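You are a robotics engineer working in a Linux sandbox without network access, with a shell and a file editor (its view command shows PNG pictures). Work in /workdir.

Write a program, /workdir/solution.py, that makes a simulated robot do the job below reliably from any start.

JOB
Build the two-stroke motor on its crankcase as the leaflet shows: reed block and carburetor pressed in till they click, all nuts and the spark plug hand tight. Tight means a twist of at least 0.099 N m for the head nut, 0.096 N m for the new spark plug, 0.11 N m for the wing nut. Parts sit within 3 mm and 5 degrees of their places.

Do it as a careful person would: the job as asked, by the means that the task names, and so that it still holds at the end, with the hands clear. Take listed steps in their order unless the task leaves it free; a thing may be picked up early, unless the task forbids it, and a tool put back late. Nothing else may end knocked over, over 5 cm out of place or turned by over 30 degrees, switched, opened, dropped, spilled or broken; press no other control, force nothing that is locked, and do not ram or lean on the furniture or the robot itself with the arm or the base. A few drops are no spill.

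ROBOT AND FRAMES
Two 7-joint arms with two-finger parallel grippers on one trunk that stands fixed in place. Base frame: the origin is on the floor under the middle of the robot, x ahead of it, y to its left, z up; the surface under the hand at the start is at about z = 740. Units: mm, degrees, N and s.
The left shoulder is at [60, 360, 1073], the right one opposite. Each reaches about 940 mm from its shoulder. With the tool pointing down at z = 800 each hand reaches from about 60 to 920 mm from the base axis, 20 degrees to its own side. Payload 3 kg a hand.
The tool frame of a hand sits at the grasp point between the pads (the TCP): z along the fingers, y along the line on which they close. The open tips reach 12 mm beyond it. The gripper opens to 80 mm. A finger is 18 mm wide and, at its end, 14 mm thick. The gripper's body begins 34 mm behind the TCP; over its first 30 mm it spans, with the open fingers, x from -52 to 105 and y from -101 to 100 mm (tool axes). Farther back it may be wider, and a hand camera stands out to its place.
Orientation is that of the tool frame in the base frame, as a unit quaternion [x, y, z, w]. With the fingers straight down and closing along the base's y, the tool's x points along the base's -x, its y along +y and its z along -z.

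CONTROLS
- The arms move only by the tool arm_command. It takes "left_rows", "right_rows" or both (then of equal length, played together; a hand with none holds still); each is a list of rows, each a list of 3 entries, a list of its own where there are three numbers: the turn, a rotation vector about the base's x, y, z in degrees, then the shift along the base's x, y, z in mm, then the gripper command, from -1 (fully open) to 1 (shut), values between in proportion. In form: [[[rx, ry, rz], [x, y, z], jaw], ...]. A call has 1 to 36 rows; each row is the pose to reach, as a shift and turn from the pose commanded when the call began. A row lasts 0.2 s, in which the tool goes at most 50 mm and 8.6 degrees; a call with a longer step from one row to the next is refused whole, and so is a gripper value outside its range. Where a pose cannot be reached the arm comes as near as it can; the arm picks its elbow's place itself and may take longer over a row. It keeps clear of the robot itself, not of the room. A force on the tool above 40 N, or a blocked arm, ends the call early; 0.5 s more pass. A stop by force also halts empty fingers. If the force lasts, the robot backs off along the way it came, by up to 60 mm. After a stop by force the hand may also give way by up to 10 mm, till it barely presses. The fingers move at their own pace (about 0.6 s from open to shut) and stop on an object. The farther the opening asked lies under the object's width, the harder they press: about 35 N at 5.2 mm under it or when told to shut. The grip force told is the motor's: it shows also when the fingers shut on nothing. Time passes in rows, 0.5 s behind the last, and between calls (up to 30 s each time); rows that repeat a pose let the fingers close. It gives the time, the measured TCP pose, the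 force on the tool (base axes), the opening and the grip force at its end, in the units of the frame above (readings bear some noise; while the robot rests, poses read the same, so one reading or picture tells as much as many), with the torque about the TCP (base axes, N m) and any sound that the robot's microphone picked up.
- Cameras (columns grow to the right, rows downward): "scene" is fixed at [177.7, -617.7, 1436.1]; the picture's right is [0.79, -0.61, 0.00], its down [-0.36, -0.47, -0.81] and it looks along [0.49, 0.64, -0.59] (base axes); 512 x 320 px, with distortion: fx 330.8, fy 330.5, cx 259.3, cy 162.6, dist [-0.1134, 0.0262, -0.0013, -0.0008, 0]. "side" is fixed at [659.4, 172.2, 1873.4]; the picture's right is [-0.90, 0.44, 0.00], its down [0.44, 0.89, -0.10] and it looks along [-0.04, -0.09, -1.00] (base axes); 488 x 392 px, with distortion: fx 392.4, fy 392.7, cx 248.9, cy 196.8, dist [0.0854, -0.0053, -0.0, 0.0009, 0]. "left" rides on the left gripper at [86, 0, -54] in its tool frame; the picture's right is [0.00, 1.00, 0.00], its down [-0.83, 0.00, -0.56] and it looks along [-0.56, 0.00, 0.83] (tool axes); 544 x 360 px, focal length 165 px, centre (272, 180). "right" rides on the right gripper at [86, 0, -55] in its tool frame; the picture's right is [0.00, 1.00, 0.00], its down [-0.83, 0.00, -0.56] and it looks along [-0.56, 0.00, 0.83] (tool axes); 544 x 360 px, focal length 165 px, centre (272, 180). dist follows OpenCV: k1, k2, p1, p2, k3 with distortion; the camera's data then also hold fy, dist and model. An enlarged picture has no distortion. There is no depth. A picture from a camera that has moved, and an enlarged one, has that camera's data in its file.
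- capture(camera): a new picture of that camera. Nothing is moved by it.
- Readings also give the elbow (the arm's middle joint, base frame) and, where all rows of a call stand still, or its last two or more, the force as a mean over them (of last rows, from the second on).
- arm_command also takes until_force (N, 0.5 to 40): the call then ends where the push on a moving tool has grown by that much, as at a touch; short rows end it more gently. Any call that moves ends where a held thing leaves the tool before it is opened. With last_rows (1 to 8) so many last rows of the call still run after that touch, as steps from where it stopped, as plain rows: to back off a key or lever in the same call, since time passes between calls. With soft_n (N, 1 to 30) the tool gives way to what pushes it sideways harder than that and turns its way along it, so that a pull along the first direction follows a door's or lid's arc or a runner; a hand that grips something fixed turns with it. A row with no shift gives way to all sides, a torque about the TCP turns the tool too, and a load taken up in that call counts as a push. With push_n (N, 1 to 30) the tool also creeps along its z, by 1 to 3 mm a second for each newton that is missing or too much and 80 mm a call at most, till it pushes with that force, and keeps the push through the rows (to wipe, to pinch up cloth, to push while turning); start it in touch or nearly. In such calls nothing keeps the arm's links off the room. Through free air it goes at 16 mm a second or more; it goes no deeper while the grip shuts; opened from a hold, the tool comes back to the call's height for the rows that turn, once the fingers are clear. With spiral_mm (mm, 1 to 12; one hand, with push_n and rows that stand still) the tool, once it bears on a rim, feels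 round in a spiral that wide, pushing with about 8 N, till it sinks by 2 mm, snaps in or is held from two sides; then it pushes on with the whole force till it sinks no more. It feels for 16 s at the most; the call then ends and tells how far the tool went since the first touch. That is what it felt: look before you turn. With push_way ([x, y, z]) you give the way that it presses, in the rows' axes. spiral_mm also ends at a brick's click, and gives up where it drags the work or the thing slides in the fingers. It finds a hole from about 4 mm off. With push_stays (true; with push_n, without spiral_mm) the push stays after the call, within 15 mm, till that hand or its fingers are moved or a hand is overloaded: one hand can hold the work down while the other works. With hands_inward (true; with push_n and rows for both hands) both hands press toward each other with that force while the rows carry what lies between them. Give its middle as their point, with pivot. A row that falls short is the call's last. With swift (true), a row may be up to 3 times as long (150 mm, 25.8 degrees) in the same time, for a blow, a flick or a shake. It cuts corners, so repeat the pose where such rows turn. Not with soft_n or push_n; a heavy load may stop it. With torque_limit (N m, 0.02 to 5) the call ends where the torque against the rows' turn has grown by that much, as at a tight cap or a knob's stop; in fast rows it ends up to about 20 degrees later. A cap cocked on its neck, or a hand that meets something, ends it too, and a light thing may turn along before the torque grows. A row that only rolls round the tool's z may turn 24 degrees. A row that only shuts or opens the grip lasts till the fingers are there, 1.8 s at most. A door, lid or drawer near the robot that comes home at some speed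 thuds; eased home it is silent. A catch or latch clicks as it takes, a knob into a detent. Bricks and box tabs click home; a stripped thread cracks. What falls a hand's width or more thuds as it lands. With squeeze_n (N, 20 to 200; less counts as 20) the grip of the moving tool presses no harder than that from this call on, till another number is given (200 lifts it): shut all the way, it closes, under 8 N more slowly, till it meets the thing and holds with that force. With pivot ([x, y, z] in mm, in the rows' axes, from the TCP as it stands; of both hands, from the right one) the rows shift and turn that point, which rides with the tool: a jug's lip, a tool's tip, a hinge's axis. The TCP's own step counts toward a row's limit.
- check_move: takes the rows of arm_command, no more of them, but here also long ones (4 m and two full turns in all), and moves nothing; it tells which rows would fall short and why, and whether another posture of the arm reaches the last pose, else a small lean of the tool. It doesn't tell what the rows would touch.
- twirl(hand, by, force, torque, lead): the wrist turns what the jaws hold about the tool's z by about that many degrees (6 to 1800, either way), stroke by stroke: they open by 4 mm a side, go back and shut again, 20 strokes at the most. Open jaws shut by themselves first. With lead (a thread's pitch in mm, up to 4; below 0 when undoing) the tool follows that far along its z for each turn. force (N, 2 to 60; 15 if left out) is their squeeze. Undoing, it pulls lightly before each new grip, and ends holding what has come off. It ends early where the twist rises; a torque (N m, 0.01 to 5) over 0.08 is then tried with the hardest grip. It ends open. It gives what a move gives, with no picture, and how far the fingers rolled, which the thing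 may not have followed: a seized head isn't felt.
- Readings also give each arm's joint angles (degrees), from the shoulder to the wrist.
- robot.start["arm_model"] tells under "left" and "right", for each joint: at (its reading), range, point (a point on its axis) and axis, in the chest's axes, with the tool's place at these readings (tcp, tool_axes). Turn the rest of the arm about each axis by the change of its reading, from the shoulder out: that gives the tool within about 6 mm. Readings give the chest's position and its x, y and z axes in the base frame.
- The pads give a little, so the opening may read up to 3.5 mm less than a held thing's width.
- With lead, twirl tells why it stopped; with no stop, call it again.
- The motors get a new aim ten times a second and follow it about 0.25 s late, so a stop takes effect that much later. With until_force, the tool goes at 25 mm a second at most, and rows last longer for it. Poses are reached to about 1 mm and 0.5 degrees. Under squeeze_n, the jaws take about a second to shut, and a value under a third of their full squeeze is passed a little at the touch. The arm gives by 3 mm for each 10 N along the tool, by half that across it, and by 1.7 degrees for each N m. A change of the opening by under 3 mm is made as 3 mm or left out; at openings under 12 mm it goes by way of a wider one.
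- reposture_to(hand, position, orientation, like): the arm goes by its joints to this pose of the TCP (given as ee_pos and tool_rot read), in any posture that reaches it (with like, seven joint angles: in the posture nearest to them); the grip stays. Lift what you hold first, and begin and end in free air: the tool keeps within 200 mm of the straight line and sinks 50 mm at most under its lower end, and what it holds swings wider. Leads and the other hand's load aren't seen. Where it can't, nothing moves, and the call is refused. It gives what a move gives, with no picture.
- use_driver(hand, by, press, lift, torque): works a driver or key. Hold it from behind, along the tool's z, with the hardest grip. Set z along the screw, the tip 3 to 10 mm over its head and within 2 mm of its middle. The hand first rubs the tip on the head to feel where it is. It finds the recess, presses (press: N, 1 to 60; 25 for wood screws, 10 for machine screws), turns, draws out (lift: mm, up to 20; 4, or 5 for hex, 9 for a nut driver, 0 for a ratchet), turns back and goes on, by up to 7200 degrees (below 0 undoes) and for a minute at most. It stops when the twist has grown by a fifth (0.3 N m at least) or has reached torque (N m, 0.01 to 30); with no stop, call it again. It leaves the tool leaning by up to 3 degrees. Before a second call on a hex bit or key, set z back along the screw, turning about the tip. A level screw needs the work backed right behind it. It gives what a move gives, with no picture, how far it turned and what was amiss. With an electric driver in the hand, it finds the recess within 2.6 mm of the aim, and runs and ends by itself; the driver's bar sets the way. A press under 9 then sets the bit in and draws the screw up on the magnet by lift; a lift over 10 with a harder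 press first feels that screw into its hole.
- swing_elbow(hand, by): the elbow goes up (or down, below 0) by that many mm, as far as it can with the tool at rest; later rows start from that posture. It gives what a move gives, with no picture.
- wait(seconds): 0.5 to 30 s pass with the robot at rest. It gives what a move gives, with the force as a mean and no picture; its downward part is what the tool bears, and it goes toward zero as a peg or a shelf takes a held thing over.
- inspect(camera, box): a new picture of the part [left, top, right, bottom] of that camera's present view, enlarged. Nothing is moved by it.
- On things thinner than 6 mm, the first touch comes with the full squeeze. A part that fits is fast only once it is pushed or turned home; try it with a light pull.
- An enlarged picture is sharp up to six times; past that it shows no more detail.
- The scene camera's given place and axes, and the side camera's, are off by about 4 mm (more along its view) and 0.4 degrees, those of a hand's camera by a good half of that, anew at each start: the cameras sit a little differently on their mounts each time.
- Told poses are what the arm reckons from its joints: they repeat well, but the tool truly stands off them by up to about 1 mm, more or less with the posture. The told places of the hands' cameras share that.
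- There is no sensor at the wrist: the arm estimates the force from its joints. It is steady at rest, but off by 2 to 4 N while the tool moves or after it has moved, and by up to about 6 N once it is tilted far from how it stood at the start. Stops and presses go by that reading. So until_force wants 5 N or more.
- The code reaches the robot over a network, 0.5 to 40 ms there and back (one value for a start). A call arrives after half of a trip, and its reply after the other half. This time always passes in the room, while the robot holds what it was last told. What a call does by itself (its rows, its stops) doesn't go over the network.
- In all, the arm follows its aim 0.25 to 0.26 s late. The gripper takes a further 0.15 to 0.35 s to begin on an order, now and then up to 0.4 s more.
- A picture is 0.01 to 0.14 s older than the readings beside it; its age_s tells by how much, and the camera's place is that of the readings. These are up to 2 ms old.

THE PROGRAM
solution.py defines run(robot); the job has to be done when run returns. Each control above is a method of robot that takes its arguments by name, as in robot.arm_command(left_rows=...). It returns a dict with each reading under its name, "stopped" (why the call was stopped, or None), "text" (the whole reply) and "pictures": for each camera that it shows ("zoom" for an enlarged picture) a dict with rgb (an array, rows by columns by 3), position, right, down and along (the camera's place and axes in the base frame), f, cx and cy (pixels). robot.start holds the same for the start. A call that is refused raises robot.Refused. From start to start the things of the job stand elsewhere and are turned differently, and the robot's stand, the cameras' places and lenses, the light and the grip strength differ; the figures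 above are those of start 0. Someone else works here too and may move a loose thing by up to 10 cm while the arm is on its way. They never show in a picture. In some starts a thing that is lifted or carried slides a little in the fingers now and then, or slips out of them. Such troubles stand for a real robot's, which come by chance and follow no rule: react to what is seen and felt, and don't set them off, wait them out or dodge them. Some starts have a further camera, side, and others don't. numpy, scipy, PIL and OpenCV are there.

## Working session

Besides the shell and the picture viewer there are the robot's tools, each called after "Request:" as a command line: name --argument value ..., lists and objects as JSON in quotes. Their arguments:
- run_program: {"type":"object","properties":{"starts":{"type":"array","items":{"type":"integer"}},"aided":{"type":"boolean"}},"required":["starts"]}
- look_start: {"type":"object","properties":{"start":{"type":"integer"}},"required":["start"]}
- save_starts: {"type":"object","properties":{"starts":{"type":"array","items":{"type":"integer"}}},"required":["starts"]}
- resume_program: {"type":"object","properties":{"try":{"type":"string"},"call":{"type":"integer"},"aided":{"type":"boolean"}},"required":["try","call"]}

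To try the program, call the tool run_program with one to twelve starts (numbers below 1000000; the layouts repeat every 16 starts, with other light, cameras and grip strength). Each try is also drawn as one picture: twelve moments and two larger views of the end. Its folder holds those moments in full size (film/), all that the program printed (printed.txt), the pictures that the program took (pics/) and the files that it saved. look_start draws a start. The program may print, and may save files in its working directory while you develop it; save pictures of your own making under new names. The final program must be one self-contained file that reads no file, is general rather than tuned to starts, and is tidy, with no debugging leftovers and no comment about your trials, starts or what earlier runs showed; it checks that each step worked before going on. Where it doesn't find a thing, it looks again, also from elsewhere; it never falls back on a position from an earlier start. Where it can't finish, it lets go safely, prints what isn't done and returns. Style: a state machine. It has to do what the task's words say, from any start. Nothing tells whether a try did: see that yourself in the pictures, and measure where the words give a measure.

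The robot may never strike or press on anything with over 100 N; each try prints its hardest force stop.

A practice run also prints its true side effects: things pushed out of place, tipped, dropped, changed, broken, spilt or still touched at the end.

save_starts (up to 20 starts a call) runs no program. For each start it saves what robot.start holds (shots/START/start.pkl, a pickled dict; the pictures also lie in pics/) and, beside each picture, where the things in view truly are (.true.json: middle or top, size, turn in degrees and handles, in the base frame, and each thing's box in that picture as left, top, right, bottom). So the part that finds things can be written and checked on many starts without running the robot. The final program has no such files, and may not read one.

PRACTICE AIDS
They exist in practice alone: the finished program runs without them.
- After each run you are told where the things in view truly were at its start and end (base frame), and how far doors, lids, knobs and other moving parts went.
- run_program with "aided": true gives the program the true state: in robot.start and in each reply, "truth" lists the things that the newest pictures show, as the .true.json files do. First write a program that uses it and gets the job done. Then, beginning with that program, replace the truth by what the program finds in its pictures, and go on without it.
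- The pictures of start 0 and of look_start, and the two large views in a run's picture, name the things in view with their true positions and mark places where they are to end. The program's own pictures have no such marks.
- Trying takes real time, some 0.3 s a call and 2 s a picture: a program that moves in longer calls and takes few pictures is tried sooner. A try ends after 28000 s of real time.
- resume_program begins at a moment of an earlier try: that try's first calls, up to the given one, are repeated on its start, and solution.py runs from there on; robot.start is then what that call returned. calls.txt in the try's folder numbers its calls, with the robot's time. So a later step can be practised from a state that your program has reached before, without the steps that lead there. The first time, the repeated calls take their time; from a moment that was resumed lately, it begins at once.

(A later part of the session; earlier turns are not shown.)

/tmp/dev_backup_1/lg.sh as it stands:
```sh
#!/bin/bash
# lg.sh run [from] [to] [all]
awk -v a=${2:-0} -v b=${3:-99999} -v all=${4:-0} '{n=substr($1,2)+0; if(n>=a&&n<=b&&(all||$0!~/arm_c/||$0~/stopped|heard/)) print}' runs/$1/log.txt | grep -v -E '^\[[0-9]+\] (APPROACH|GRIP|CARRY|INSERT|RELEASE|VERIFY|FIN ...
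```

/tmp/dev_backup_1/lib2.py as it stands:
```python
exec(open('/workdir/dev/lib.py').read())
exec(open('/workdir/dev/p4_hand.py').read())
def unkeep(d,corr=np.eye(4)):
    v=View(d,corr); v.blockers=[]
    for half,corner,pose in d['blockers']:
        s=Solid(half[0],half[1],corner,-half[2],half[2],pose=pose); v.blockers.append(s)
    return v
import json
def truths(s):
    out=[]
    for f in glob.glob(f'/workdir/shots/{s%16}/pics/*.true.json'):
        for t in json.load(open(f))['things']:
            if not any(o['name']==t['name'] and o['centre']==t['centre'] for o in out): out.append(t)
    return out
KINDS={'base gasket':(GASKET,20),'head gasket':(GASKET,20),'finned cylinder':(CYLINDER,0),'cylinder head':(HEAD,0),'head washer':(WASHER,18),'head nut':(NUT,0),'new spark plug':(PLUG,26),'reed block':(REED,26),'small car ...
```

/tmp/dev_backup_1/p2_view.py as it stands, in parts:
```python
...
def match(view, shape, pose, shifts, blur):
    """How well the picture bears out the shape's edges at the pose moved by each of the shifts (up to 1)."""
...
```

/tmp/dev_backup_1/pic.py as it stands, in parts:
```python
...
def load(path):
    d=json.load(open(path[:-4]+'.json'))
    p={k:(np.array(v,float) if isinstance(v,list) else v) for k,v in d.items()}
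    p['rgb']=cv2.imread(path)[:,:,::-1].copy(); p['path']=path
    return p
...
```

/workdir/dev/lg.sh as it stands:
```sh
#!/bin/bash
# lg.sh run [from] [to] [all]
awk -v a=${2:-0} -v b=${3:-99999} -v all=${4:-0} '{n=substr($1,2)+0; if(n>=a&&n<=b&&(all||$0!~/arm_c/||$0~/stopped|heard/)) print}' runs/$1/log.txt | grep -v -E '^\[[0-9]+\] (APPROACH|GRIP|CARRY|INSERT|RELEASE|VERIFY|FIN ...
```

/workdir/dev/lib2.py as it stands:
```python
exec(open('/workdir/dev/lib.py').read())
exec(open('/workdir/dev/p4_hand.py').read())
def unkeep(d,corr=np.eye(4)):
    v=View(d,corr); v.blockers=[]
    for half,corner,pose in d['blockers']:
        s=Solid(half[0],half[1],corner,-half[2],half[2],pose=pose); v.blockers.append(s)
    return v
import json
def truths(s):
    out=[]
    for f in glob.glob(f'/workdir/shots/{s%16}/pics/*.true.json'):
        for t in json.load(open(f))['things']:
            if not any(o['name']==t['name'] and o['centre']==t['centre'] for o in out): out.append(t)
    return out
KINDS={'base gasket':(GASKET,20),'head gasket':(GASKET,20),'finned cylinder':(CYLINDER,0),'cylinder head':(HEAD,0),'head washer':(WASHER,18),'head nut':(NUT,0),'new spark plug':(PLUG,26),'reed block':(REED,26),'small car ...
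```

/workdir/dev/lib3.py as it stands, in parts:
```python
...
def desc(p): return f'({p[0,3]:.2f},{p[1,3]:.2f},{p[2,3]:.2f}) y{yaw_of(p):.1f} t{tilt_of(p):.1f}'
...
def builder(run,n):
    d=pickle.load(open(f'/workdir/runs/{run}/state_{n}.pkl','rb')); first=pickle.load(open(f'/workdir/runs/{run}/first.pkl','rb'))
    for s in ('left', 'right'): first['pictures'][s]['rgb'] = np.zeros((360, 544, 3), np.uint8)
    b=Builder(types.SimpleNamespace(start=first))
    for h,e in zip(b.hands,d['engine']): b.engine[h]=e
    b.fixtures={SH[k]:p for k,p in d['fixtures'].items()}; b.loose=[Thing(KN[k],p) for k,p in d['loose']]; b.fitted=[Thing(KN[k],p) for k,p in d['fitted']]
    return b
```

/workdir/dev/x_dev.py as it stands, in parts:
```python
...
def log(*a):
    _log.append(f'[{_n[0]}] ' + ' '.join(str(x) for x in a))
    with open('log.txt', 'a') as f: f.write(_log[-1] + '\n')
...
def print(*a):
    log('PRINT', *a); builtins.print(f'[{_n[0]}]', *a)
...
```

```bash
cd /workdir; dmesg 2>/dev/null | tail -8 | cut -c1-220; tail -3 runs/046_start106/calls.txt | cut -c1-200; cat > /tmp/a.py <<'E'
exec(open('/workdir/dev/lib3.py').read())
b=builder('046_start98',127)
for t in b.loose: print(t.kind.name,desc(t.pose))
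for s,p in b.fixtures.items(): print(desc(p))
d=pickle.load(open('/workdir/dev/lay2.pkl','rb')); print(desc(d['B']),desc(d['R']),desc(d['L']))
E
python /tmp/a.py
```

```text
44 70.9 s inspect
45 70.9 s inspect
46 70.9 s inspect
filter cover (735.85,-333.29,739.57) y0.0 t0.0
filter dish (726.58,-143.03,739.41) y-0.0 t0.0
pleated filter (769.15,-220.33,739.39) y0.0 t0.0
head nut (569.09,-80.73,739.47) y-22.8 t0.0
washer (599.92,373.35,758.19) y0.0 t0.0
washer (600.45,423.33,758.19) y0.0 t0.0
washer (599.36,323.87,758.20) y-0.0 t0.0
washer (598.98,273.91,758.13) y0.0 t0.0
head nut (631.74,-303.87,739.48) y-31.4 t0.0
head nut (588.03,-146.60,739.46) y4.9 t0.0
head nut (652.86,-202.48,739.44) y1.0 t0.0
reed block (900.27,-233.28,765.39) y55.6 t0.0
carburetor (859.58,-292.80,765.35) y-124.7 t0.0
spark plug (937.25,-178.66,765.45) y25.2 t0.0
wing nut (655.59,-246.86,739.47) y83.3 t0.0
(913.93,172.14,739.93) y-88.6 t0.0
(644.35,349.59,740.94) y-90.3 t0.0
(893.48,-243.21,739.87) y55.7 t0.0
(644.18,348.55,739.15) y-90.6 t0.0 (893.25,-241.67,739.83) y55.9 t0.0 (924.78,166.40,739.58) y-83.2 t0.0
```

```bash
cd /workdir; for d in runs/0[2-4]*; do [ -f $d/log.txt ] || continue; n=$(grep -c "PRINT.*\(left the tool\|slipped\)" $d/log.txt); g=$(grep -c "GRIP " $d/log.txt); echo -n "$(basename $d):$n/$g "; done; echo; for d in runs/0[2-4]*; do [ -f $d/log.txt ] || continue; grep -B3 "PRINT.*\(left the tool\|slipped\)" $d/log.txt | grep -E "arm_c|PRINT" | tail -20 | sed -E 's/ +/ /g; s/M \[[^]]*\]//; s/F \[[^]]*\]//' | cut -c1-150 | sed "s/^/$(basename $d) /"; done | head -70
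```

```text
020_start0:0/1 021_start0:0/1 022_start0:0/0 023_start0:0/1 024_start0:0/0 025_start0:0/1 026_start0:0/1 027_start0:0/1 028_start0:0/0 029_start0:0/0 030_start0:0/0 031_start0:0/0 032_start0:0/0 033_start0:0/0 034_start0:0/0 035_start0:0/1 036_start1:0/20 036_start10:0/21 036_start11:0/23 036_start13:0/18 036_start2:0/21 036_start3:0/21 036_start5:0/23 036_start8:0/20 037_start0:0/0 038_start0:0/0 039_start0:0/1 040_start0:0/0 041_start0:0/0 042_start0:0/0 043_start13:0/26 043_start4:0/20 043_start5:0/23 043_start6:0/21 044_start5:0/0 045_start5:0/0 046_start103:0/22 046_start104:0/20 046_start105:0/21 046_start106:0/0 046_start107:0/22 046_start108:1/23 046_start110:2/9 046_start111:4/16 046_start96:0/22 046_start97:0/20 046_start98:0/4 046_start99:1/22 
046_start108 [322] arm_c l 3 [754.9, 52.9, 961.3]   gap 0.0 23.4 t 538.6 stops so far: 2, the hardest at 40 N stopped in row 3 (left hand): the held thing left the
046_start108 [322] PRINT head nut: stopped in row 3 (left hand): the held thing left the tool; the commanded pose is now the measured one
046_start110 [74] arm_c l 11 [839.0, 241.7, 944.3]   gap 6.4 0.0 t 136.5 stopped in row 4 (left hand): the held thing left the tool; the commanded pose is now the 
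046_start110 [74] PRINT cylinder: stopped in row 4 (left hand): the held thing left the tool; the commanded pose is now the measured one
046_start110 [188] arm_c l 17 [674.3, 195.9, 951.1]   gap 0.0 25.7 t 348.5 heard: thud stopped in row 11 (left hand): the held thing left the tool; the commanded p
046_start110 [188] PRINT washer: stopped in row 11 (left hand): the held thing left the tool; the commanded pose is now the measured one
046_start111 [117] arm_c l 14 [780.8, 213.6, 962.0]   gap 0.0 33.2 t 217.4 heard: thud stopped in row 10 (left hand): the held thing left the tool; the commanded p
046_start111 [117] PRINT cylinder head: stopped in row 10 (left hand): the held thing left the tool; the commanded pose is now the measured one
046_start111 [146] arm_c l 10 [812.4, 222.9, 884.2]   gap 0.0 33.2 t 283.0 stopped in row 3 (left hand): the held thing left the tool; the commanded pose is now th
046_start111 [146] PRINT cylinder head: stopped in row 3 (left hand): the held thing left the tool; the commanded pose is now the measured one
046_start111 [304] arm_c l 12 [672.9, 49.0, 960.5]   gap 0.0 33.1 t 718.8 heard: thud stopped in row 10 (left hand): the held thing left the tool; the commanded po
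046_start111 [304] PRINT head nut: stopped in row 10 (left hand): the held thing left the tool; the commanded pose is now the measured one
046_start111 [336] arm_c l 12 [692.8, 26.8, 960.8]   gap 0.0 29.1 t 779.6 heard: thud stopped in row 10 (left hand): the held thing left the tool; the commanded po
046_start111 [336] PRINT head nut: stopped in row 10 (left hand): the held thing left the tool; the commanded pose is now the measured one
046_start99 [432] arm_c r 12 [737.2, -86.0, 984.3]   gap 34.6 0.0 t 1540.1 heard: thud stopped in row 10 (right hand): the held thing left the tool; the commanded
046_start99 [432] PRINT pleated filter: stopped in row 10 (right hand): the held thing left the tool; the commanded pose is now the measured one
```

```bash
cd /workdir; W=210 dev/lg.sh 046_start108 68 112 1 | grep -v "fit " | sed -E 's/M \[[^]]*\]//' | cut -c1-200 | head -60
```

```text
[68] arm_c l 3 [826.9, 256.3, 816.2] F [-3.3, 0.3, -1.9]  gap 74.0 0.1 t 118.5 
[69] arm_c l 9 {'until_force': 10} [826.8, 256.5, 781.0] F [-2.2, -1.4, 0.0]  gap 74.0 0.0 t 121.0 
[71] arm_c l 1 {'until_force': 8} [825.2, 257.7, 780.7] F [-1.1, -0.6, 0.3]  gap 74.0 0.1 t 122.5 
[73] arm_c l 1 {'squeeze_n': 200.0} [825.4, 257.6, 780.6] F [-2.3, 0.8, 0.9]  gap 57.8 28.8 t 125.1 
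[73] NOTE before [-0.57 0.61 39.95] plan [0. 0. 41.]
[74] arm_c l 5 [825.5, 257.8, 805.5] F [-1.7, -1.2, -3.2]  gap 57.8 29.4 t 127.0 
[75] NOTE held [-0.22 -0.14 39.83] slid [0.36 -0.14 -0.12] [0.32 -0.14 0.03] 0.68
[76] arm_c l 11 [734.8, 79.8, 986.3] F [-0.8, -1.0, -4.5]  gap 57.8 28.9 t 131.9 
[77] NOTE held [-0.28 -0.15 39.81] slid [-0.06 -0.01 -0.01] [-0.02 -0.02 -0. ] 0.6
[79] arm_c l 3 [735.7, 80.5, 958.2] F [-2.5, -1.0, -2.5]  gap 57.8 29.4 t 134.6 
[80] NOTE held [-0.18 -0.14 39.81] slid [0.1 0.01 -0.01] [0.02 -0.01 0.02] 0.63
[81] arm_c l 2 [735.8, 80.6, 953.5] F [-1.5, 0.0, -3.2]  gap 57.8 28.9 t 136.2 
[82] arm_c l 12 {'until_force': 6} [735.3, 80.8, 945.1] F [-0.8, -0.7, -3.3]  gap 57.8 28.8 t 139.4 
[82] NOTE first down to 84.66 False
[83] arm_c l 36 {'until_force': 10} [735.5, 80.2, 874.2] F [1.2, -0.1, -2.3]  gap 57.8 29.3 t 147.4 
[84] arm_c l 2 {'until_force': 10} [735.7, 80.0, 870.4] F [-2.4, -1.7, -3.7]  gap 57.8 29.1 t 148.9 
[84] NOTE down to 9.96 of 9.84
[85] arm_c l 1 [735.7, 80.0, 870.6] F [-2.3, -0.9, 0.7]  gap 73.9 0.0 t 150.2 
[86] arm_c l 12 [735.7, 80.4, 986.1] F [-0.6, 0.3, -1.5]  gap 73.9 0.0 t 153.4 
[87] arm_c l 1 [735.7, 80.4, 986.0] F [-0.6, 0.1, -1.3]  gap 79.9 0.0 t 154.7 
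[88] NOTE verify [-0.01 0.04 2.33] [-0.33 0.51 -0.19] 0.71
[88] PRINT cylinder: it isn't down on its seat
[88] RECOVER cylinder 1
[89] TRUTH ('finned cylinder', [735.0, 88.0, 848.0], -90.0, 0, [822.0, 874.0]) ('cylinder head', [773.0, 421.0, 754.0], -92.0, 0, [740.0, 768.0])
[90] TRUTH ('finned cylinder', [735.0, 88.0, 848.0], -90.0, 0, [822.0, 874.0]) ('cylinder head', [773.0, 421.0, 754.0], -92.0, 0, [740.0, 768.0])
[90] SURVEY cylinder 1
[91] arm_c l 17 [389.9, 329.9, 1112.9] F [-2.0, -1.0, -0.6]  gap 79.9 0.0 t 160.1 
[92] arm_c r 10 [686.8, -280.0, 1055.8] F [-1.0, 0.2, 0.2]  gap 80.0 0.0 t 163.1 
[99] arm_c r 10 [390.2, -330.5, 1112.7] F [0.5, -0.4, 1.4]  gap 80.0 0.0 t 168.7 
[100] arm_c l 11 [687.2, 440.1, 1054.2] F [-0.9, 0.2, -0.3]  gap 79.9 0.0 t 172.2 
[106] found 18 
[106] CHOOSE cylinder 1
[106] plan left 52 (735.39,80.22,822.96) y-90.3 t0.6 hold (0.00,0.00,47.00) y0.0 t0.0 rock 0.0 yaw 0 rel 13.5 spot False cylinder 58
[107] arm_c l 16 [735.6, 79.6, 944.8] F [-1.8, -1.4, 1.2]  gap 79.9 0.0 t 207.9 
[109] arm_c l 1 [735.6, 79.8, 945.0] F [-1.8, -1.5, 1.5]  gap 73.9 0.2 t 209.9 
[110] arm_c l 3 [735.4, 81.0, 904.9] F [-1.0, -0.6, 2.2]  gap 73.9 0.0 t 211.3 
[111] arm_c l 9 {'until_force': 10} [735.9, 80.9, 870.2] F [-3.5, -0.1, -0.5]  gap 73.9 0.0 t 213.9 
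```

```bash
cd /workdir; W=250 dev/lg.sh 046_start108 250 335 1 | sed -E 's/M \[[^]]*\]//' | cut -c1-220 | head -100
```

```text
[250] arm_c l 21 [716.0, 53.7, 950.7] F [-1.2, -1.5, -1.0]  gap 13.3 29.0 t 438.2 
[251] fit 65 study_hold WASHER (715.52,53.03,945.95) y104.7 t0.7 moved [0.02 -0.01 -0. -0.35 -0.13 -0. ] [0.65]
[251] NOTE held [0.72 -0.05 4.63] slid [-0.02 -0.02 0. ] [0.37 -0.03 0. ] 0.65
[252] fit 66 register ? (735.77,80.06,819.35) y-90.0 t0.0 moved [0.17 -0.18 0.05 -0. 0. 0.07] [0.61]
[253] arm_c l 3 [716.7, 53.4, 923.9] F [0.4, -2.7, 0.9]  gap 13.3 28.9 t 440.3 
[254] fit 67 study_hold WASHER (715.81,52.53,919.35) y104.7 t0.1 moved [0.01 0.01 0.01 0.14 0.07 0. ] [0.61]
[254] NOTE held [0.7 -0.04 4.61] slid [-0.01 0.01 -0.01] [-0.15 0.03 -0. ] 0.61
[255] arm_c l 2 [716.4, 52.7, 919.1] F [-1.1, -1.6, 0.2]  gap 13.3 29.0 t 441.9 
[256] arm_c l 9 {'until_force': 6} [716.3, 53.0, 916.4] F [-2.7, -1.2, 1.2]  gap 13.3 29.0 t 444.2 stopped in row 8 (left hand): the force on the tool changed by as much as was asked; the commanded pose now lies on the r
[256] NOTE first down to 13.44 True
[257] arm_c l 2 {'push_n': 9, 'spiral_mm': 4, 'push_way': [-0.0, -0.0, -1.0]} [715.1, 53.5, 912.1] F [-0.5, -0.6, 1.2]  gap 13.3 29.1 t 451.7 the left tool went since the first touch: [-1.2, 0.6, -4.4] stopped in row 2 (
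[257] NOTE spiral to 9.13 [-1.34 0.22]
[257] NOTE down to 9.13 of 9.47
[258] arm_c l 1 [715.0, 53.4, 912.1] F [-1.5, -0.3, 0.3]  gap 26.3 0.0 t 452.9 
[259] arm_c l 4 [714.6, 53.1, 951.1] F [-1.4, -2.1, 0.0]  gap 26.3 0.2 t 454.4 
[260] arm_c l 1 [714.7, 53.3, 950.8] F [-1.4, -2.0, 0.0]  gap 80.0 0.1 t 456.0 
[261] fit 68 seen_on_guide WASHER (715.72,53.10,899.09) y105.0 t0.1 moved [-0.03 0.02 0.73 -0. -0.11 -0. ] [0.72]
[261] NOTE verify [0.03 0.03 0.73] [-0. -0.11 -0. ] 0.72
[261] TRUTH ('head washer', [715.0, 107.0, 901.0], -35.0, 0, [899.0, 903.0]) ('head washer', [715.0, 53.0, 901.0], 17.0, 0, [899.0, 903.0]) ('head washer', [755.0, 107.0, 901.0], 16.0, 0, [899.0, 903.0]) ('head washer', 
[261] CHOOSE head nut 8
[261] plan left 4 (640.37,-9.31,739.61) y-18.0 t0.0 hold (0.00,0.00,14.00) y30.0 t0.0 rock 0.0 yaw 30 rel 0.0 spot False head nut 13
[262] arm_c l 7 [640.5, -9.0, 828.8] F [-1.4, -0.8, 0.5]  gap 80.0 0.1 t 459.0 
[263] fit 69 approach NUT (642.07,-9.40,739.62) y-17.7 t0.0 moved [0.38 -0.09 0.01 0. -0. 0.3 ] [0.77]
[264] arm_c l 1 [640.0, -9.3, 828.7] F [-0.5, -1.8, 0.7]  gap 25.1 0.0 t 461.0 
[265] arm_c l 3 [641.7, -9.9, 788.1] F [-1.9, 0.1, -0.9]  gap 25.1 0.1 t 462.3 
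[266] arm_c l 9 {'until_force': 10} [641.7, -9.3, 753.6] F [-2.5, 0.4, -1.5]  gap 25.1 0.1 t 464.8 
[267] fit 70 grip NUT (641.28,-9.20,740.51) y-17.8 t0.0 moved [-0.79 0.2 0.89 -0. -0. -0.14] [0.79]
[268] arm_c l 1 {'squeeze_n': 200.0} [641.7, -9.4, 753.8] F [-2.5, 0.2, -1.4]  gap 14.2 29.0 t 466.4 
[268] NOTE before [0.39 0.3 13.11] plan [0. 0. 14.]
[269] arm_c l 5 [641.5, -9.8, 778.4] F [-1.4, -1.3, 0.2]  gap 14.2 29.2 t 468.1 
[270] fit 71 study_hold NUT (641.29,-9.74,765.08) y-18.1 t0.1 moved [-0.01 -0.06 0.13 -0.05 -0.11 -0.23] [0.72]
[270] NOTE held [0.41 -0.06 12.98] slid [0.02 -0.06 -0.13] [0.07 -0.09 0.23] 0.72
[271] arm_c l 13 [756.1, 53.6, 958.9] F [-1.8, -0.9, 1.7]  gap 14.2 29.2 t 472.0 
[272] fit 72 study_hold NUT (755.72,53.63,945.71) y-59.8 t0.1 moved [-0.02 0. -0.01 0.01 0.1 0.04] [0.67]
[272] NOTE held [0.43 -0.06 12.99] slid [0.02 -0.01 0.01] [0.04 0.09 -0.04] 0.67
[273] fit 73 register ? (735.77,79.93,819.42) y-90.0 t0.0 moved [0. -0.13 0.07 -0. 0. -0.02] [0.63]
[274] arm_c l 3 [755.9, 53.1, 932.1] F [-0.3, 1.0, 0.9]  gap 14.2 28.9 t 474.0 
[275] fit 74 study_hold NUT (755.57,52.92,919.21) y-60.1 t0.1 moved [-0.01 0.02 0.01 0.04 -0.03 0.19] [0.66]
[275] NOTE held [0.45 -0.05 12.98] slid [0.02 0.01 -0.01] [-0.05 -0. -0.19] 0.66
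[276] arm_c l 2 [755.9, 52.9, 927.4] F [-1.6, -1.1, -0.6]  gap 14.2 28.8 t 475.4 
[277] arm_c l 12 {'until_force': 6} [755.5, 53.0, 922.9] F [-1.0, -3.3, 1.2]  gap 14.2 28.8 t 477.6 stopped in row 7 (left hand): the force on the tool changed by as much as was asked; the commanded pose now lies on the 
[277] NOTE first down to 7.49 True
[278] arm_c l 2 {'push_n': 9, 'spiral_mm': 4, 'push_way': [-0.0, -0.0, -1.0]} [755.5, 53.0, 922.8] F [-1.9, -1.3, -0.4]  gap 14.2 29.2 t 482.2 the left tool went since the first touch: [0.0, 0.0, 0.0] stopped in row 2 (l
[278] NOTE spiral to 7.39 [-0.62 0.24]
[278] PRINT head nut: it doesn't find its way in
[278] RECOVER head nut 8
[279] TRUTH ('head nut', [755.0, 53.0, 915.0], -150.0, 0, [909.0, 921.0]) ('head nut', [680.0, -180.0, 746.0], -49.0, 0, [740.0, 752.0]) ('head nut', [671.0, -132.0, 746.0], -49.0, 0, [740.0, 752.0]) ('head nut', [628.0,
[280] TRUTH ('head nut', [755.0, 53.0, 915.0], -150.0, 0, [909.0, 921.0]) ('head nut', [680.0, -180.0, 746.0], -49.0, 0, [740.0, 752.0]) ('head nut', [671.0, -132.0, 746.0], -49.0, 0, [740.0, 752.0]) ('head nut', [628.0,
[281] arm_c l 3 [754.5, 53.2, 926.8] F [0.6, -2.5, 0.6]  gap 14.2 29.1 t 483.9 stops so far: 1, the hardest at 40 N stopped in row 2 (left hand): the force on the tool passed its limit at 40 N (the readings are from afte
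[281] PRINT head nut: stopped in row 2 (left hand): the force on the tool passed its limit at 40 N (the readings are from after the stop)
[281] RECOVER head nut 8
[282] TRUTH ('head nut', [755.0, 53.0, 916.0], -150.0, 0, [910.0, 922.0]) ('head nut', [680.0, -180.0, 746.0], -49.0, 0, [740.0, 752.0]) ('head nut', [671.0, -132.0, 746.0], -49.0, 0, [740.0, 752.0]) ('head nut', [628.0,
[283] TRUTH ('head nut', [755.0, 53.0, 916.0], -150.0, 0, [910.0, 922.0]) ('head nut', [680.0, -180.0, 746.0], -49.0, 0, [740.0, 752.0]) ('head nut', [671.0, -132.0, 746.0], -49.0, 0, [740.0, 752.0]) ('head nut', [628.0,
[284] arm_c l 3 [755.3, 52.7, 958.5] F [-2.2, -2.4, -0.2]  gap 14.2 29.0 t 485.8 stops so far: 1, the hardest at 40 N
[285] fit 75 study_hold NUT (754.92,52.91,943.03) y-59.6 t0.1 moved [-0.01 -0.04 -2.35 -0.18 -0.36 0.45] [0.71]
[285] NOTE held [0.44 -0.09 15.33] slid [-0.01 -0.04 2.35] [-0.03 -0.4 -0.45] 0.71
[286] fit 76 register ? (735.68,79.92,819.48) y-90.1 t0.0 moved [-0.09 -0.01 0.06 -0. -0. -0.03] [0.6]
[287] arm_c l 3 [755.4, 52.7, 934.0] F [-1.5, 0.2, 0.4]  gap 14.2 28.7 t 487.7 stops so far: 1, the hardest at 40 N
[288] fit 77 study_hold NUT (755.04,52.88,918.73) y-59.5 t0.2 moved [0.03 0.01 -0.01 0. -0.06 0.21] [0.69]
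[288] NOTE held [0.42 -0.07 15.34] slid [-0.02 0.02 0.01] [-0.03 -0.05 -0.21] 0.69
[289] arm_c l 2 [755.8, 53.0, 929.3] F [-0.6, -1.7, 1.1]  gap 14.2 29.1 t 489.2 stops so far: 1, the hardest at 40 N
[290] arm_c l 12 {'until_force': 6} [755.2, 53.2, 925.7] F [-1.4, -0.2, 0.3]  gap 14.2 29.1 t 491.1 stops so far: 1, the hardest at 40 N stopped in row 6 (left hand): the force on the tool changed by as much as was asked
[290] NOTE first down to 7.88 True
[291] arm_c l 2 {'push_n': 9, 'spiral_mm': 4, 'push_way': [-0.0, -0.0, -1.0]} [755.1, 53.2, 925.6] F [0.2, -0.8, 0.5]  gap 14.2 28.9 t 496.7 the left tool went since the first touch: [-0.1, 0.0, -0.1] stops so far: 1, th
[291] NOTE spiral to 7.77 [-1. 0.48]
[291] PRINT head nut: it doesn't find its way in
[291] RECOVER head nut 8
[292] TRUTH ('head nut', [755.0, 53.0, 915.0], -149.0, 0, [909.0, 921.0]) ('head nut', [680.0, -180.0, 746.0], -49.0, 0, [740.0, 752.0]) ('head nut', [671.0, -132.0, 746.0], -49.0, 0, [740.0, 752.0]) ('head nut', [628.0,
[293] TRUTH ('head nut', [755.0, 53.0, 915.0], -149.0, 0, [909.0, 921.0]) ('head nut', [680.0, -180.0, 746.0], -49.0, 0, [740.0, 752.0]) ('head nut', [671.0, -132.0, 746.0], -49.0, 0, [740.0, 752.0]) ('head nut', [628.0,
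[294] arm_c l 12 [641.5, -9.5, 790.8] F [-1.2, -1.1, -0.3]  gap 13.9 29.1 t 500.4 stops so far: 1, the hardest at 40 N
[295] fit 78 study_hold NUT (640.74,-8.97,772.68) y-15.7 t0.2 moved [-0.01 0.07 -2.48 0.38 -0.11 1.57] [0.63]
[295] NOTE held [0.4 0.01 17.82] slid [-0.02 0.08 2.48] [-0.34 -0.2 -1.57] 0.63
[295] SET_DOWN head nut 8
[296] arm_c l 1 [641.2, -9.3, 782.2] F [-1.1, -1.5, 1.6]  gap 13.9 28.3 t 501.6 stops so far: 1, the hardest at 40 N
[297] arm_c l 18 {'until_force': 6} [641.8, -8.8, 759.7] F [-1.0, -0.7, -0.6]  gap 13.9 28.9 t 506.1 stops so far: 1, the hardest at 40 N stopped in row 18 (left hand): the force on the tool changed by as much as was ask
[298] arm_c l 1 [641.8, -8.8, 759.7] F [-1.2, -0.8, -0.8]  gap 25.0 0.1 t 507.4 stops so far: 1, the hardest at 40 N
[299] arm_c l 4 [641.3, -8.4, 799.8] F [-0.3, -2.6, -0.9]  gap 25.0 0.1 t 508.9 stops so far: 1, the hardest at 40 N
[299] CHOOSE head nut 8
[299] plan left 4 (641.31,-8.96,740.51) y-15.7 t0.0 hold (0.00,0.00,14.00) y30.0 t0.0 rock 0.0 yaw 30 rel 0.0 spot False head nut 13
[300] arm_c l 3 [641.2, -9.1, 828.9] F [-1.4, -2.3, -0.9]  gap 80.0 0.1 t 511.3 stops so far: 1, the hardest at 40 N
[301] fit 79 approach NUT (643.31,-8.28,740.51) y-15.1 t0.0 moved [0.02 0.01 0. -0. -0. 0.63] [0.77]
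[302] arm_c l 1 [641.2, -9.1, 828.9] F [-1.4, -2.3, -0.8]  gap 25.0 0.1 t 513.3 stops so far: 1, the hardest at 40 N
[303] arm_c l 2 [642.9, -7.6, 789.7] F [-3.0, -0.8, -0.3]  gap 25.0 0.0 t 514.4 stops so far: 1, the hardest at 40 N
[304] arm_c l 9 {'until_force': 10} [643.0, -8.9, 754.7] F [-2.2, -2.2, 0.3]  gap 25.0 0.1 t 517.0 stops so far: 1, the hardest at 40 N
[305] fit 80 grip NUT (643.34,-8.62,740.61) y-15.2 t0.0 moved [0.03 -0.33 0.11 -0. -0. -0.16] [0.81]
[306] arm_c l 1 {'squeeze_n': 200.0} [643.0, -8.5, 754.5] F [-0.8, -1.8, 1.0]  gap 14.2 29.1 t 519.0 stops so far: 1, the hardest at 40 N
[306] NOTE before [-0.06 -0.06 13.91] plan [0. 0. 14.]
[307] arm_c l 5 [642.9, -8.5, 780.0] F [-1.0, 0.1, -0.7]  gap 14.2 28.8 t 520.7 stops so far: 1, the hardest at 40 N
[308] fit 81 study_hold NUT (643.41,-8.49,766.12) y-15.3 t0.1 moved [-0.01 -0.09 0.02 -0.05 -0.12 -0.09] [0.67]
[308] NOTE held [-0.03 -0.08 13.89] slid [0.03 -0.08 -0.02] [0.08 -0.1 0.09] 0.67
[309] arm_c l 13 [755.4, 53.2, 960.1] F [-0.2, -0.7, 0.6]  gap 14.2 29.2 t 524.5 stops so far: 1, the hardest at 40 N
[310] fit 82 study_hold NUT (755.70,52.95,946.30) y-60.2 t0.1 moved [-0.02 0.01 -0.02 0.1 0.1 -0.07] [0.66]
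[310] NOTE held [-0.01 -0.08 13.91] slid [0.02 0. 0.02] [-0.03 0.13 0.07] 0.66
[311] fit 83 register ? (735.62,79.82,819.54) y-90.1 t0.0 moved [-0.06 -0.1 0.06 -0. -0. -0.03] [0.62]
[312] arm_c l 3 [755.8, 52.9, 932.8] F [0.1, -2.0, -0.4]  gap 14.2 29.1 t 526.7 stops so far: 1, the hardest at 40 N
[313] fit 84 study_hold NUT (755.52,52.72,919.24) y-60.6 t0.2 moved [-0.02 0.01 0.01 -0.03 0. 0.06] [0.67]
[313] NOTE held [0.02 -0.08 13.9 ] slid [0.03 -0. -0.01] [0.03 -0.01 -0.06] 0.67
[314] arm_c l 2 [755.5, 53.0, 928.6] F [-0.5, -1.1, 0.0]  gap 14.2 28.6 t 528.1 stops so far: 1, the hardest at 40 N
[315] arm_c l 12 {'until_force': 6} [755.0, 53.2, 924.0] F [-0.7, -2.4, 0.3]  gap 14.2 28.7 t 530.4 stops so far: 1, the hardest at 40 N stopped in row 8 (left hand): the force on the tool changed by as much as was asked
[315] NOTE first down to 7.55 True
```

```bash
cd /workdir; grep -h "spiral_mm" runs/04[36]*/log.txt | sed -E 's/.*went since/went since/; s/stops so far[^s]*st at 40 N//' | cut -c1-260 | sed -E 's/\[[^]]*\]//' | sort | uniq -c; cat > /tmp/a.py <<'E'
import re,glob,collections,numpy as np
for run in sorted(glob.glob('/workdir/runs/04[36]*')):
    kind=None; V=collections.defaultdict(list); F=collections.defaultdict(list); hand=''
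    for l in open(run+'/log.txt'):
        m=re.match(r'\[\d+\] (VERIFY|INSERT) (.*) \d+$',l)
        if m: kind=m[2]
        m=re.search(r'plan (left|right)',l)
        if m: hand=m[1][0]
        m=re.search(r'NOTE verify \[([^]]*)\]',l)
        if m: V[kind].append(hand+f'{float(m[1].split()[2]):.1f}')
        m=re.search(r'NOTE first down to (\S+) (\w+)',l)
        if m and kind in('head nut','spark plug'): F[kind].append(hand+f'{float(m[1]):.1f}'+m[2][0])
        m=re.search(r'NOTE spiral to (\S+)',l)
        if m and kind in('head nut','spark plug'): F[kind][-1]+=f'>{float(m[1]):.1f}'
    print(run[-8:],' | '.join(k.split()[-1][:4]+' '+' '.join(v[:4]) for k,v in V.items()))
    print('      ',*[' '.join(v) for v in F.values()])
E
python /tmp/a.py
```

```text
      4 went since the first touch:   stopped in row 2 (left hand): it sank and bears again, or is held from two sides; the commanded pose is now the measured one
      8 went since the first touch:  stopped in row 2 (left hand): it sank and bears again, or is held from two sides; the commanded pose is now the measured one
      1 went since the first touch:  stopped in row 2 (right hand): it sank and bears again, or is held from two sides; the commanded pose is now the measured one
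_start13 gask l-0.3 | cyli l-0.3 | gask l0.2 | head l0.6 | wash l-0.1 l0.2 l0.5 l0.2 | nut l-0.1 l-0.2 l-0.1 r-0.8 | plug r2.5 r0.0 | bloc r0.0 | carb r-0.4 | dish r-0.4 | filt r0.4 | cove r-0.8 | nut r4.7 r-0.5
       l6.4T l6.8T l6.5T r5.7T r5.4F
3_start4 gask l-0.1 | cyli l0.5 | gask l0.4 | head l0.5 | wash l-0.0 l-0.3 l0.1 l0.3 | nut l-0.1 l-0.1 l-0.1 r-0.3 | plug r4.2 r0.4 | bloc r-0.4 | carb r0.2 | dish r0.2 | filt r0.9 | cove r-0.6 | nut r4.3 r-0.8
       l6.2F l6.2T l6.3T r6.4T r5.2F
3_start5 gask r-0.2 | cyli l-0.3 | gask r0.2 | head r-0.9 | wash r-1.1 r-0.3 r-0.3 r-0.1 | nut r-0.1 r-0.3 r-0.6 r0.0 | plug r3.8 r-0.5 | bloc r0.1 | carb r0.7 | dish r-0.0 | filt r0.5 | cove r-0.7 | nut r3.7 r-0.8 r-0.7 r-0.8
       r5.9T r5.8T r5.9T r6.2T r4.0F
3_start6 gask l0.8 | cyli l0.6 | gask l1.1 | head l0.9 | wash l-0.3 l-0.1 l-0.1 l0.2 | nut l0.3 l0.1 l-0.0 r-0.3 | plug r1.6 r0.1 | bloc r-0.3 | carb r0.3 | dish r0.3 | filt r-0.2 | cove r-0.8 | nut r3.9 r-0.9
       l6.5T l6.7T l6.5T r6.1T r5.3T
start103 gask l-0.4 | cyli l-0.9 | gask l-1.0 | head l-0.6 | wash l0.1 l-1.0 l-1.2 l0.1 | nut l-0.6 l-0.8 l-0.5 r-0.5 | plug r3.4 r-0.3 | bloc r-0.1 | carb r0.4 | dish r0.2 | filt r0.4 | cove r-1.4 | nut r4.4 r1.7 r-0.9 r-0.2
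       l5.6T l5.8T l6.0T r6.2T r4.6T
start104 gask l-1.4 | cyli l-0.5 | gask l-0.4 | head l-0.5 | wash l-0.9 l-0.8 l-0.6 l0.1 | nut l-0.3 l-0.3 l-0.4 r0.1 | plug r4.2 r-0.2 | bloc r-0.4 | carb r0.2 | dish r-0.2 | filt r0.4 | cove r-0.3 | nut r4.5 r-0.6
       l5.5T l5.9T l5.8T r6.2T r4.8T
start105 gask l-0.7 | cyli l-0.9 | gask l-0.8 | head l-0.5 | wash l-0.9 l-0.1 l0.1 l0.1 | nut l-0.4 l-0.7 l-0.7 r-0.3 | plug r3.4 r-0.2 | bloc r0.2 | carb r0.4 | dish r-0.6 | filt r0.3 | cove r-1.4 | nut r4.7 r-0.4
       l5.9T l5.9T l6.0F r6.1T r5.0T
start106 
      
start107 gask l-0.4 | cyli l-0.6 | gask l0.3 | head l-0.4 | wash l-0.2 l-0.6 l-0.6 l0.2 | nut l-0.3 l-0.1 l-0.2 r-0.2 | plug r2.8 r0.1 | bloc r-0.2 | carb r0.4 | dish r0.0 | filt r0.4 | cove r-0.7 | nut r4.2 r-0.8
       l5.7T l6.1T l5.8T r6.2T r5.4T
start108 gask l1.7 | cyli l2.3 l1.5 | gask l2.0 | head l2.1 | wash l1.1 l0.6 l0.9 l0.7 | nut l6.7 l0.7 l0.7 l0.3 | plug r3.5 r0.7 | bloc r-0.8 | carb r-0.2 | dish r0.3 | filt r0.7 | cove r-0.8 | nut r4.2 r-0.2 r-1.3
       l7.5T>7.4 l7.9T>7.8 l7.5T>7.5 l7.2T>7.2 l7.3T>7.2 r6.2T r4.6T
start110 gask l0.1 | cyli l0.4 | gask l0.7 | head l0.7 | wash l0.4 l0.0 l-0.4
      
start111 gask l0.7 | cyli l0.7 | gask l1.1 | head l0.4 | wash l0.1 l-0.2 l0.0 l-0.3 | nut l-0.2 l-0.4
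       l6.5T l6.0T
_start96 gask l-1.3 | cyli l-1.4 | gask l-1.3 | head l-1.4 | wash l-1.1 l-0.6 l-1.0 l-0.5 | nut l-1.1 l-1.0 l-1.2 r-0.5 | plug r3.6 r-1.2 | bloc r0.2 | carb r-0.2 | dish r-0.0 | filt r1.0 | cove r-0.7 | nut r4.6 r2.5 r-0.9 r-0.3
       l4.6F l4.9T l4.5F r5.8T r5.2T
_start97 gask l-1.2 | cyli l-0.6 | gask l0.0 | head l-0.4 | wash l0.4 l-0.4 l-0.4 l0.1 | nut l-0.5 l-0.1 l-0.4 r-0.1 | plug r4.1 r-0.2 | bloc r-0.1 | carb r-0.2 | dish r0.2 | filt r0.5 | cove r-0.2 | nut r5.3 r-0.1
       l6.1F l6.2T l6.1T r6.1T r4.5F
_start98 gask l-0.8 | cyli l-1.1 | gask l-0.3 | head l-0.7
      
_start99 gask l-1.0 | cyli l-1.0 | gask l-0.6 | head l-1.0 | wash l-1.5 l-0.7 l-0.6 l0.0 | nut l-1.0 l-1.0 l-1.0 r-0.3 | plug r3.2 r-0.6 | bloc r-0.1 | carb r0.5 | dish r0.3 | filt r1.4 | cove r-0.4 | nut r4.6 r0.2 r-0.4
       l5.3T l5.5F l5.0F r6.3T r4.9F
```

```bash
cd /workdir; W=250 dev/lg.sh 046_start96 562 590 1 | sed -E 's/M \[[^]]*\]//' | grep -v TRUTH| cut -c1-190 | head -40; echo; W=250 dev/lg.sh 046_start103 560 572 1 | sed -E 's/M \[[^]]*\]//' | grep -v TRUTH | cut -c1-190 | head -30; for r in 96 97 99 103 104 105 107 108; do echo -n "$r: "; grep TRUTH runs/046_start$r/log.txt | grep -o "('[a-z ]*carburetor', \[[^]]*\], [-0-9.]*" | awk '{printf "%s ", $NF}'; echo; done
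```

```text
[562] fit 153 wing_nut WING_NUT (734.69,-21.05,920.16) y-19.5 t0.0 moved [-0.2 0.04 0. -0. 0. 0. ] [0.47]
[562] NOTE wing nut [-0.7 0.04 3.58] -19.46 0.47
[562] NOTE turned by 184.93 lag -9.11
[563] arm_c r 21 [736.0, -21.0, 954.1] F [0.2, -0.5, -0.8]  gap 8.2 0.1 t 1746.1 
[564] arm_c r 3 [735.6, -21.0, 953.9] F [1.5, 0.7, -1.7]  gap 8.2 0.1 t 1747.5 
[565] arm_c r 1 [734.9, -21.2, 953.8] F [1.2, 0.4, -0.5]  gap 8.2 0.1 t 1748.6 
[566] arm_c r 4 {'until_force': 6} [734.9, -21.0, 943.1] F [1.4, 0.1, -0.7]  gap 8.2 0.1 t 1750.1 
[567] arm_c r 21 [735.7, -21.3, 943.4] F [1.4, 0.1, -0.3]  gap 8.6 1.0 t 1755.0 
[568] arm_c r 3 [735.5, -20.9, 943.7] F [-0.2, -0.6, 0.0]  gap 8.6 1.5 t 1756.4 
[569] arm_c r 2 [735.3, -20.9, 955.0] F [1.0, 1.0, -1.2]  gap 8.2 0.1 t 1757.6 
[570] fit 154 wing_nut WING_NUT (734.57,-21.12,919.88) y-4.1 t0.0 moved [-0.32 -0.03 0.12 -0. -0. 0.72] [0.39]
[570] NOTE wing nut [-0.82 -0.03 3.29] -4.14 0.39
[570] NOTE turned by 164.69 lag 6.2
[571] arm_c r 21 [735.2, -20.3, 954.2] F [0.6, 0.7, -1.0]  gap 8.2 0.2 t 1763.1 
[572] arm_c r 5 [735.3, -20.9, 953.6] F [0.4, -0.2, -1.5]  gap 8.2 0.1 t 1764.9 
[573] arm_c r 1 [735.0, -21.0, 954.1] F [1.2, 1.0, -0.7]  gap 8.2 0.0 t 1765.8 
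[574] arm_c r 4 {'until_force': 6} [735.6, -20.8, 948.9] F [0.2, 0.7, -1.0]  gap 8.2 0.0 t 1767.5 stopped in row 4 (right hand): the force on the tool changed by as much as was asked; the co
[574] PRINT wing nut: stopped in row 4 (right hand): the force on the tool changed by as much as was asked; the commanded pose now lies on the row's line, as far along as the tool got
[574] RECOVER wing nut 18
[577] arm_c r 1 [735.7, -20.7, 949.3] F [0.5, 0.7, -0.8]  gap 43.3 0.0 t 1769.5 
[578] arm_c r 4 [735.5, -21.1, 999.5] F [0.5, 0.5, -1.9]  gap 43.3 0.1 t 1771.0 
[579] arm_c r 1 [735.4, -21.2, 999.4] F [0.9, 0.3, -0.9]  gap 80.0 0.0 t 1772.6 
[580] fit 155 seen_on_guide WING_NUT (735.38,-21.34,919.10) y-175.6 t1.1 moved [-0.01 -0.25 2.51 1.07 0.1 2.63] [0.34]
[580] NOTE verify [0.25 -0.01 2.51] [0.76 0.9 -85.45] 0.34
[580] RUN_DOWN wing nut 18
[581] arm_c r 22 [734.9, -20.8, 999.1] F [0.2, 0.3, -1.0]  gap 80.0 0.0 t 1778.6 
[582] arm_c r 4 [735.2, -21.7, 954.8] F [-0.3, -0.1, 0.0]  gap 80.0 0.1 t 1780.2 
[583] arm_c r 1 {'squeeze_n': 200} [735.0, -21.7, 954.3] F [-0.3, 0.0, -0.9]  gap 9.0 0.0 t 1781.9 
[584] fit 156 wing_nut WING_NUT (734.71,-21.10,920.00) y-23.2 t0.0 moved [-0.18 -0.01 0.23 0. -0. -1.34] [0.31]
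[584] NOTE wing nut [-0.68 -0.01 3.42] -23.23 0.31
[585] arm_c r 21 [735.4, -20.5, 954.3] F [0.8, 0.5, -0.3]  gap 9.0 0.1 t 1787.4 
[586] arm_c r 1 [735.4, -20.6, 953.8] F [1.7, 0.2, -1.0]  gap 9.0 0.0 t 1788.3 
[587] arm_c r 4 {'until_force': 6} [735.2, -20.9, 942.9] F [0.7, 0.4, -0.9]  gap 9.0 0.1 t 1789.8 
[588] arm_c r 22 [735.7, -21.3, 942.6] F [0.8, -0.4, -0.3]  gap 9.0 0.5 t 1795.1 
[589] arm_c r 2 [735.5, -21.4, 942.6] F [0.2, 0.5, -1.2]  gap 9.4 0.8 t 1796.2 
[590] arm_c r 2 [735.4, -21.6, 954.9] F [0.8, 0.4, -0.4]  gap 9.0 0.1 t 1797.3 

[560] arm_c r 4 [735.7, -21.2, 953.5] F [-1.1, -0.1, -0.5]  gap 8.1 0.0 t 1747.5 
[561] arm_c r 1 [736.0, -21.3, 953.9] F [-1.1, 0.2, -1.1]  gap 8.1 0.0 t 1748.4 
[562] arm_c r 4 {'until_force': 6} [735.8, -21.1, 943.6] F [-1.6, -0.2, -0.9]  gap 8.1 0.1 t 1749.9 
[563] arm_c r 21 [736.3, -21.4, 943.4] F [-1.5, -0.1, -2.1]  gap 8.4 0.8 t 1754.9 
[564] arm_c r 4 [735.7, -21.5, 943.5] F [-1.2, -0.2, -0.6]  gap 8.4 0.5 t 1756.5 
[565] arm_c r 2 [735.9, -21.1, 955.2] F [-2.1, -1.2, -1.7]  gap 8.1 0.0 t 1757.6 
[566] fit 151 wing_nut WING_NUT (735.13,-21.06,919.99) y-4.4 t0.0 moved [-0.28 -0.04 0.03 0. 0. 0.48] [0.38]
[566] NOTE wing nut [-0.78 -0.04 3.2 ] -4.38 0.38
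[566] NOTE turned by 171.42 lag 5.98
[567] arm_c r 21 [736.0, -20.2, 954.5] F [-1.3, 0.2, -1.9]  gap 8.1 0.0 t 1763.0 
[568] arm_c r 5 [736.6, -21.5, 954.2] F [-2.5, -1.2, -2.3]  gap 8.1 0.1 t 1764.8 
[569] arm_c r 1 [735.7, -20.9, 953.8] F [-0.9, -0.9, -0.4]  gap 8.1 0.0 t 1765.8 
[570] arm_c r 4 {'until_force': 6} [736.2, -20.4, 950.7] F [-3.1, -1.1, -1.5]  gap 8.1 0.1 t 1767.4 stopped in row 4 (right hand): the force on the tool changed by as much as was asked; the 
[570] PRINT wing nut: stopped in row 4 (right hand): the force on the tool changed by as much as was asked; the commanded pose now lies on the row's line, as far along as the tool got
[570] RECOVER wing nut 18
96: 
97: 
99: 
103: 
104: 
105: 
107: 
108: 
```

```bash
cd /workdir; python - <<'E'
import cv2,glob,numpy as np
fs=[glob.glob(f'runs/046_start96/f{k}_*')[0] for k in (153,154,155,156)]+[glob.glob(f'runs/046_start103/f{k}_*')[0] for k in (151,152)]
cv2.imwrite('/tmp/a.png',np.vstack([np.hstack([cv2.imread(f)[60:300,122:422] for f in fs[i:i+3]]) for i in (0,3)]))
E
grep TRUTH runs/046_start96/log.txt | tail -2 | cut -c1-600; grep -A8 "^\[570\] RECOVER" runs/046_start103/log.txt | cut -c1-200
```

```text
[719] TRUTH ('filter cover', [735.0, -22.0, 912.0], -78.0, 0, [907.0, 917.0])
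[726] TRUTH ('head nut', [755.0, 53.0, 909.0], -42.0, 0, [903.0, 915.0]) ('head nut', [715.0, 53.0, 909.0], -47.0, 0, [903.0, 915.0]) ('head nut', [715.0, 107.0, 909.0], 31.0, 0, [903.0, 915.0]) ('head nut', [755.0, 107.0, 909.0], -33.0, 0, [903.0, 915.0])
[570] RECOVER wing nut 18
[571] TRUTH ('head nut', [755.0, 53.0, 909.0], -43.0, 0, [903.0, 915.0]) ('head nut', [715.0, 107.0, 909.0], -90.0, 0, [903.0, 915.0]) ('head nut', [715.0, 53.0, 909.0], -110.0, 0, [903.0, 915.0]) ('h
[572] TRUTH ('head nut', [755.0, 53.0, 909.0], -43.0, 0, [903.0, 915.0]) ('head nut', [715.0, 107.0, 909.0], -90.0, 0, [903.0, 915.0]) ('head nut', [715.0, 53.0, 909.0], -110.0, 0, [903.0, 915.0]) ('h
[573]     arm_c r 1  [735.3, -20.6, 950.5] F [-1.9, -1.3, -1.6] M [0.31, -0.57, 0.21] gap 43.2 0.1 t 1769.3 
[574]     arm_c r 4  [734.4, -21.3, 999.8] F [-0.8, 0.8, -2.4] M [-0.17, -0.19, 0.12] gap 43.2 0.1 t 1770.8 
[574] VERIFY wing nut 18
[575]     arm_c r 1  [734.3, -21.1, 1000.1] F [-1.0, 0.8, -2.0] M [-0.12, -0.17, 0.1] gap 80.1 0.1 t 1772.2 
[576]   fit 152 seen_on_guide WING_NUT (735.91,-21.26,918.51) y-176.4 t0.9 moved [-0.   -0.25  1.72  0.93  0.01  1.34] [0.32]
[576]   NOTE verify [ 0.25 -0.    1.72] [  0.73   0.72 -86.74] 0.32
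```

View /tmp/a.png

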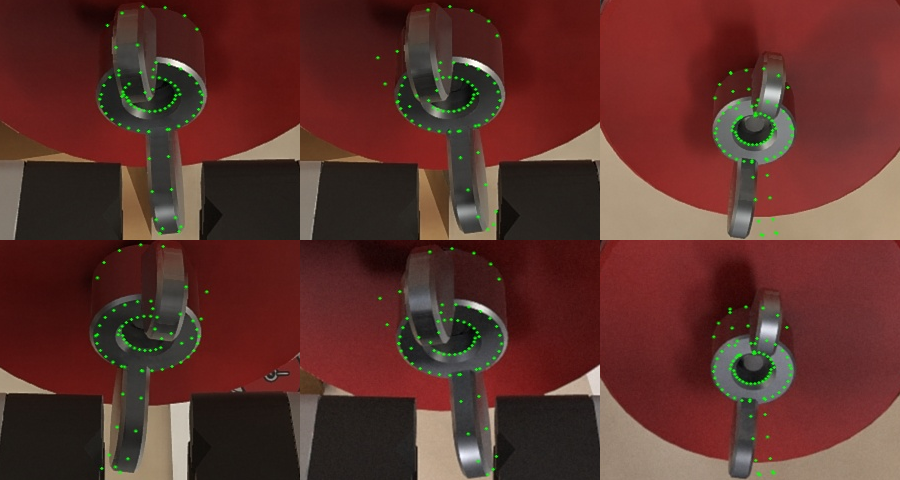

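```bash
cd /workdir; for r in 043_start13 043_start4 043_start5 043_start6 046_start96 046_start97 046_start99 046_start103 046_start104 046_start105 046_start107 046_start108; do echo -n "$r: "; grep TRUTH runs/$r/log.txt | grep -o "^\[[0-9]*\]\|('carburetor[a-z ]*', \[[^]]*\], [-0-9.]*" | grep -B1 carb | grep -v '^--' | awk '{printf "%s ", $NF}'; grep -A3 "VERIFY carb" runs/$r/log.txt | grep "NOTE verify" | awk '{printf "seen %s ", $(NF-1)}'; grep -c "TIGHTEN" runs/$r/log.txt; done; ls runs/046_start104 | grep -v -E "^f[0-9]|state_"; cat runs/046_start104/printed.txt; ls runs/046_start104/film | head -30
```

```text
043_start13: seen -0.19] 1
043_start4: seen 0.46] 1
043_start5: seen 2.08] 24
043_start6: seen -0.11] 1
046_start96: seen 0.91] 5
046_start97: seen 0.69] 6
046_start99: seen 0.14] 6
046_start103: seen 0.53] 6
046_start104: seen 0.51] 6
046_start105: seen -0.15] 6
046_start107: seen 0.43] 5
046_start108: seen -0.08] 6
calls.txt
film
film.png
first.pkl
log.txt
pics
printed.txt
solution.py
views.pkl
[669] The motor is built.
00_0s.png
01_41s.png
02_83s.png
03_130s.png
04_197s.png
05_281s.png
06_541s.png
07_903s.png
08_1267s.png
09_1479s.png
10_1727s.png
11_1919s.png
```

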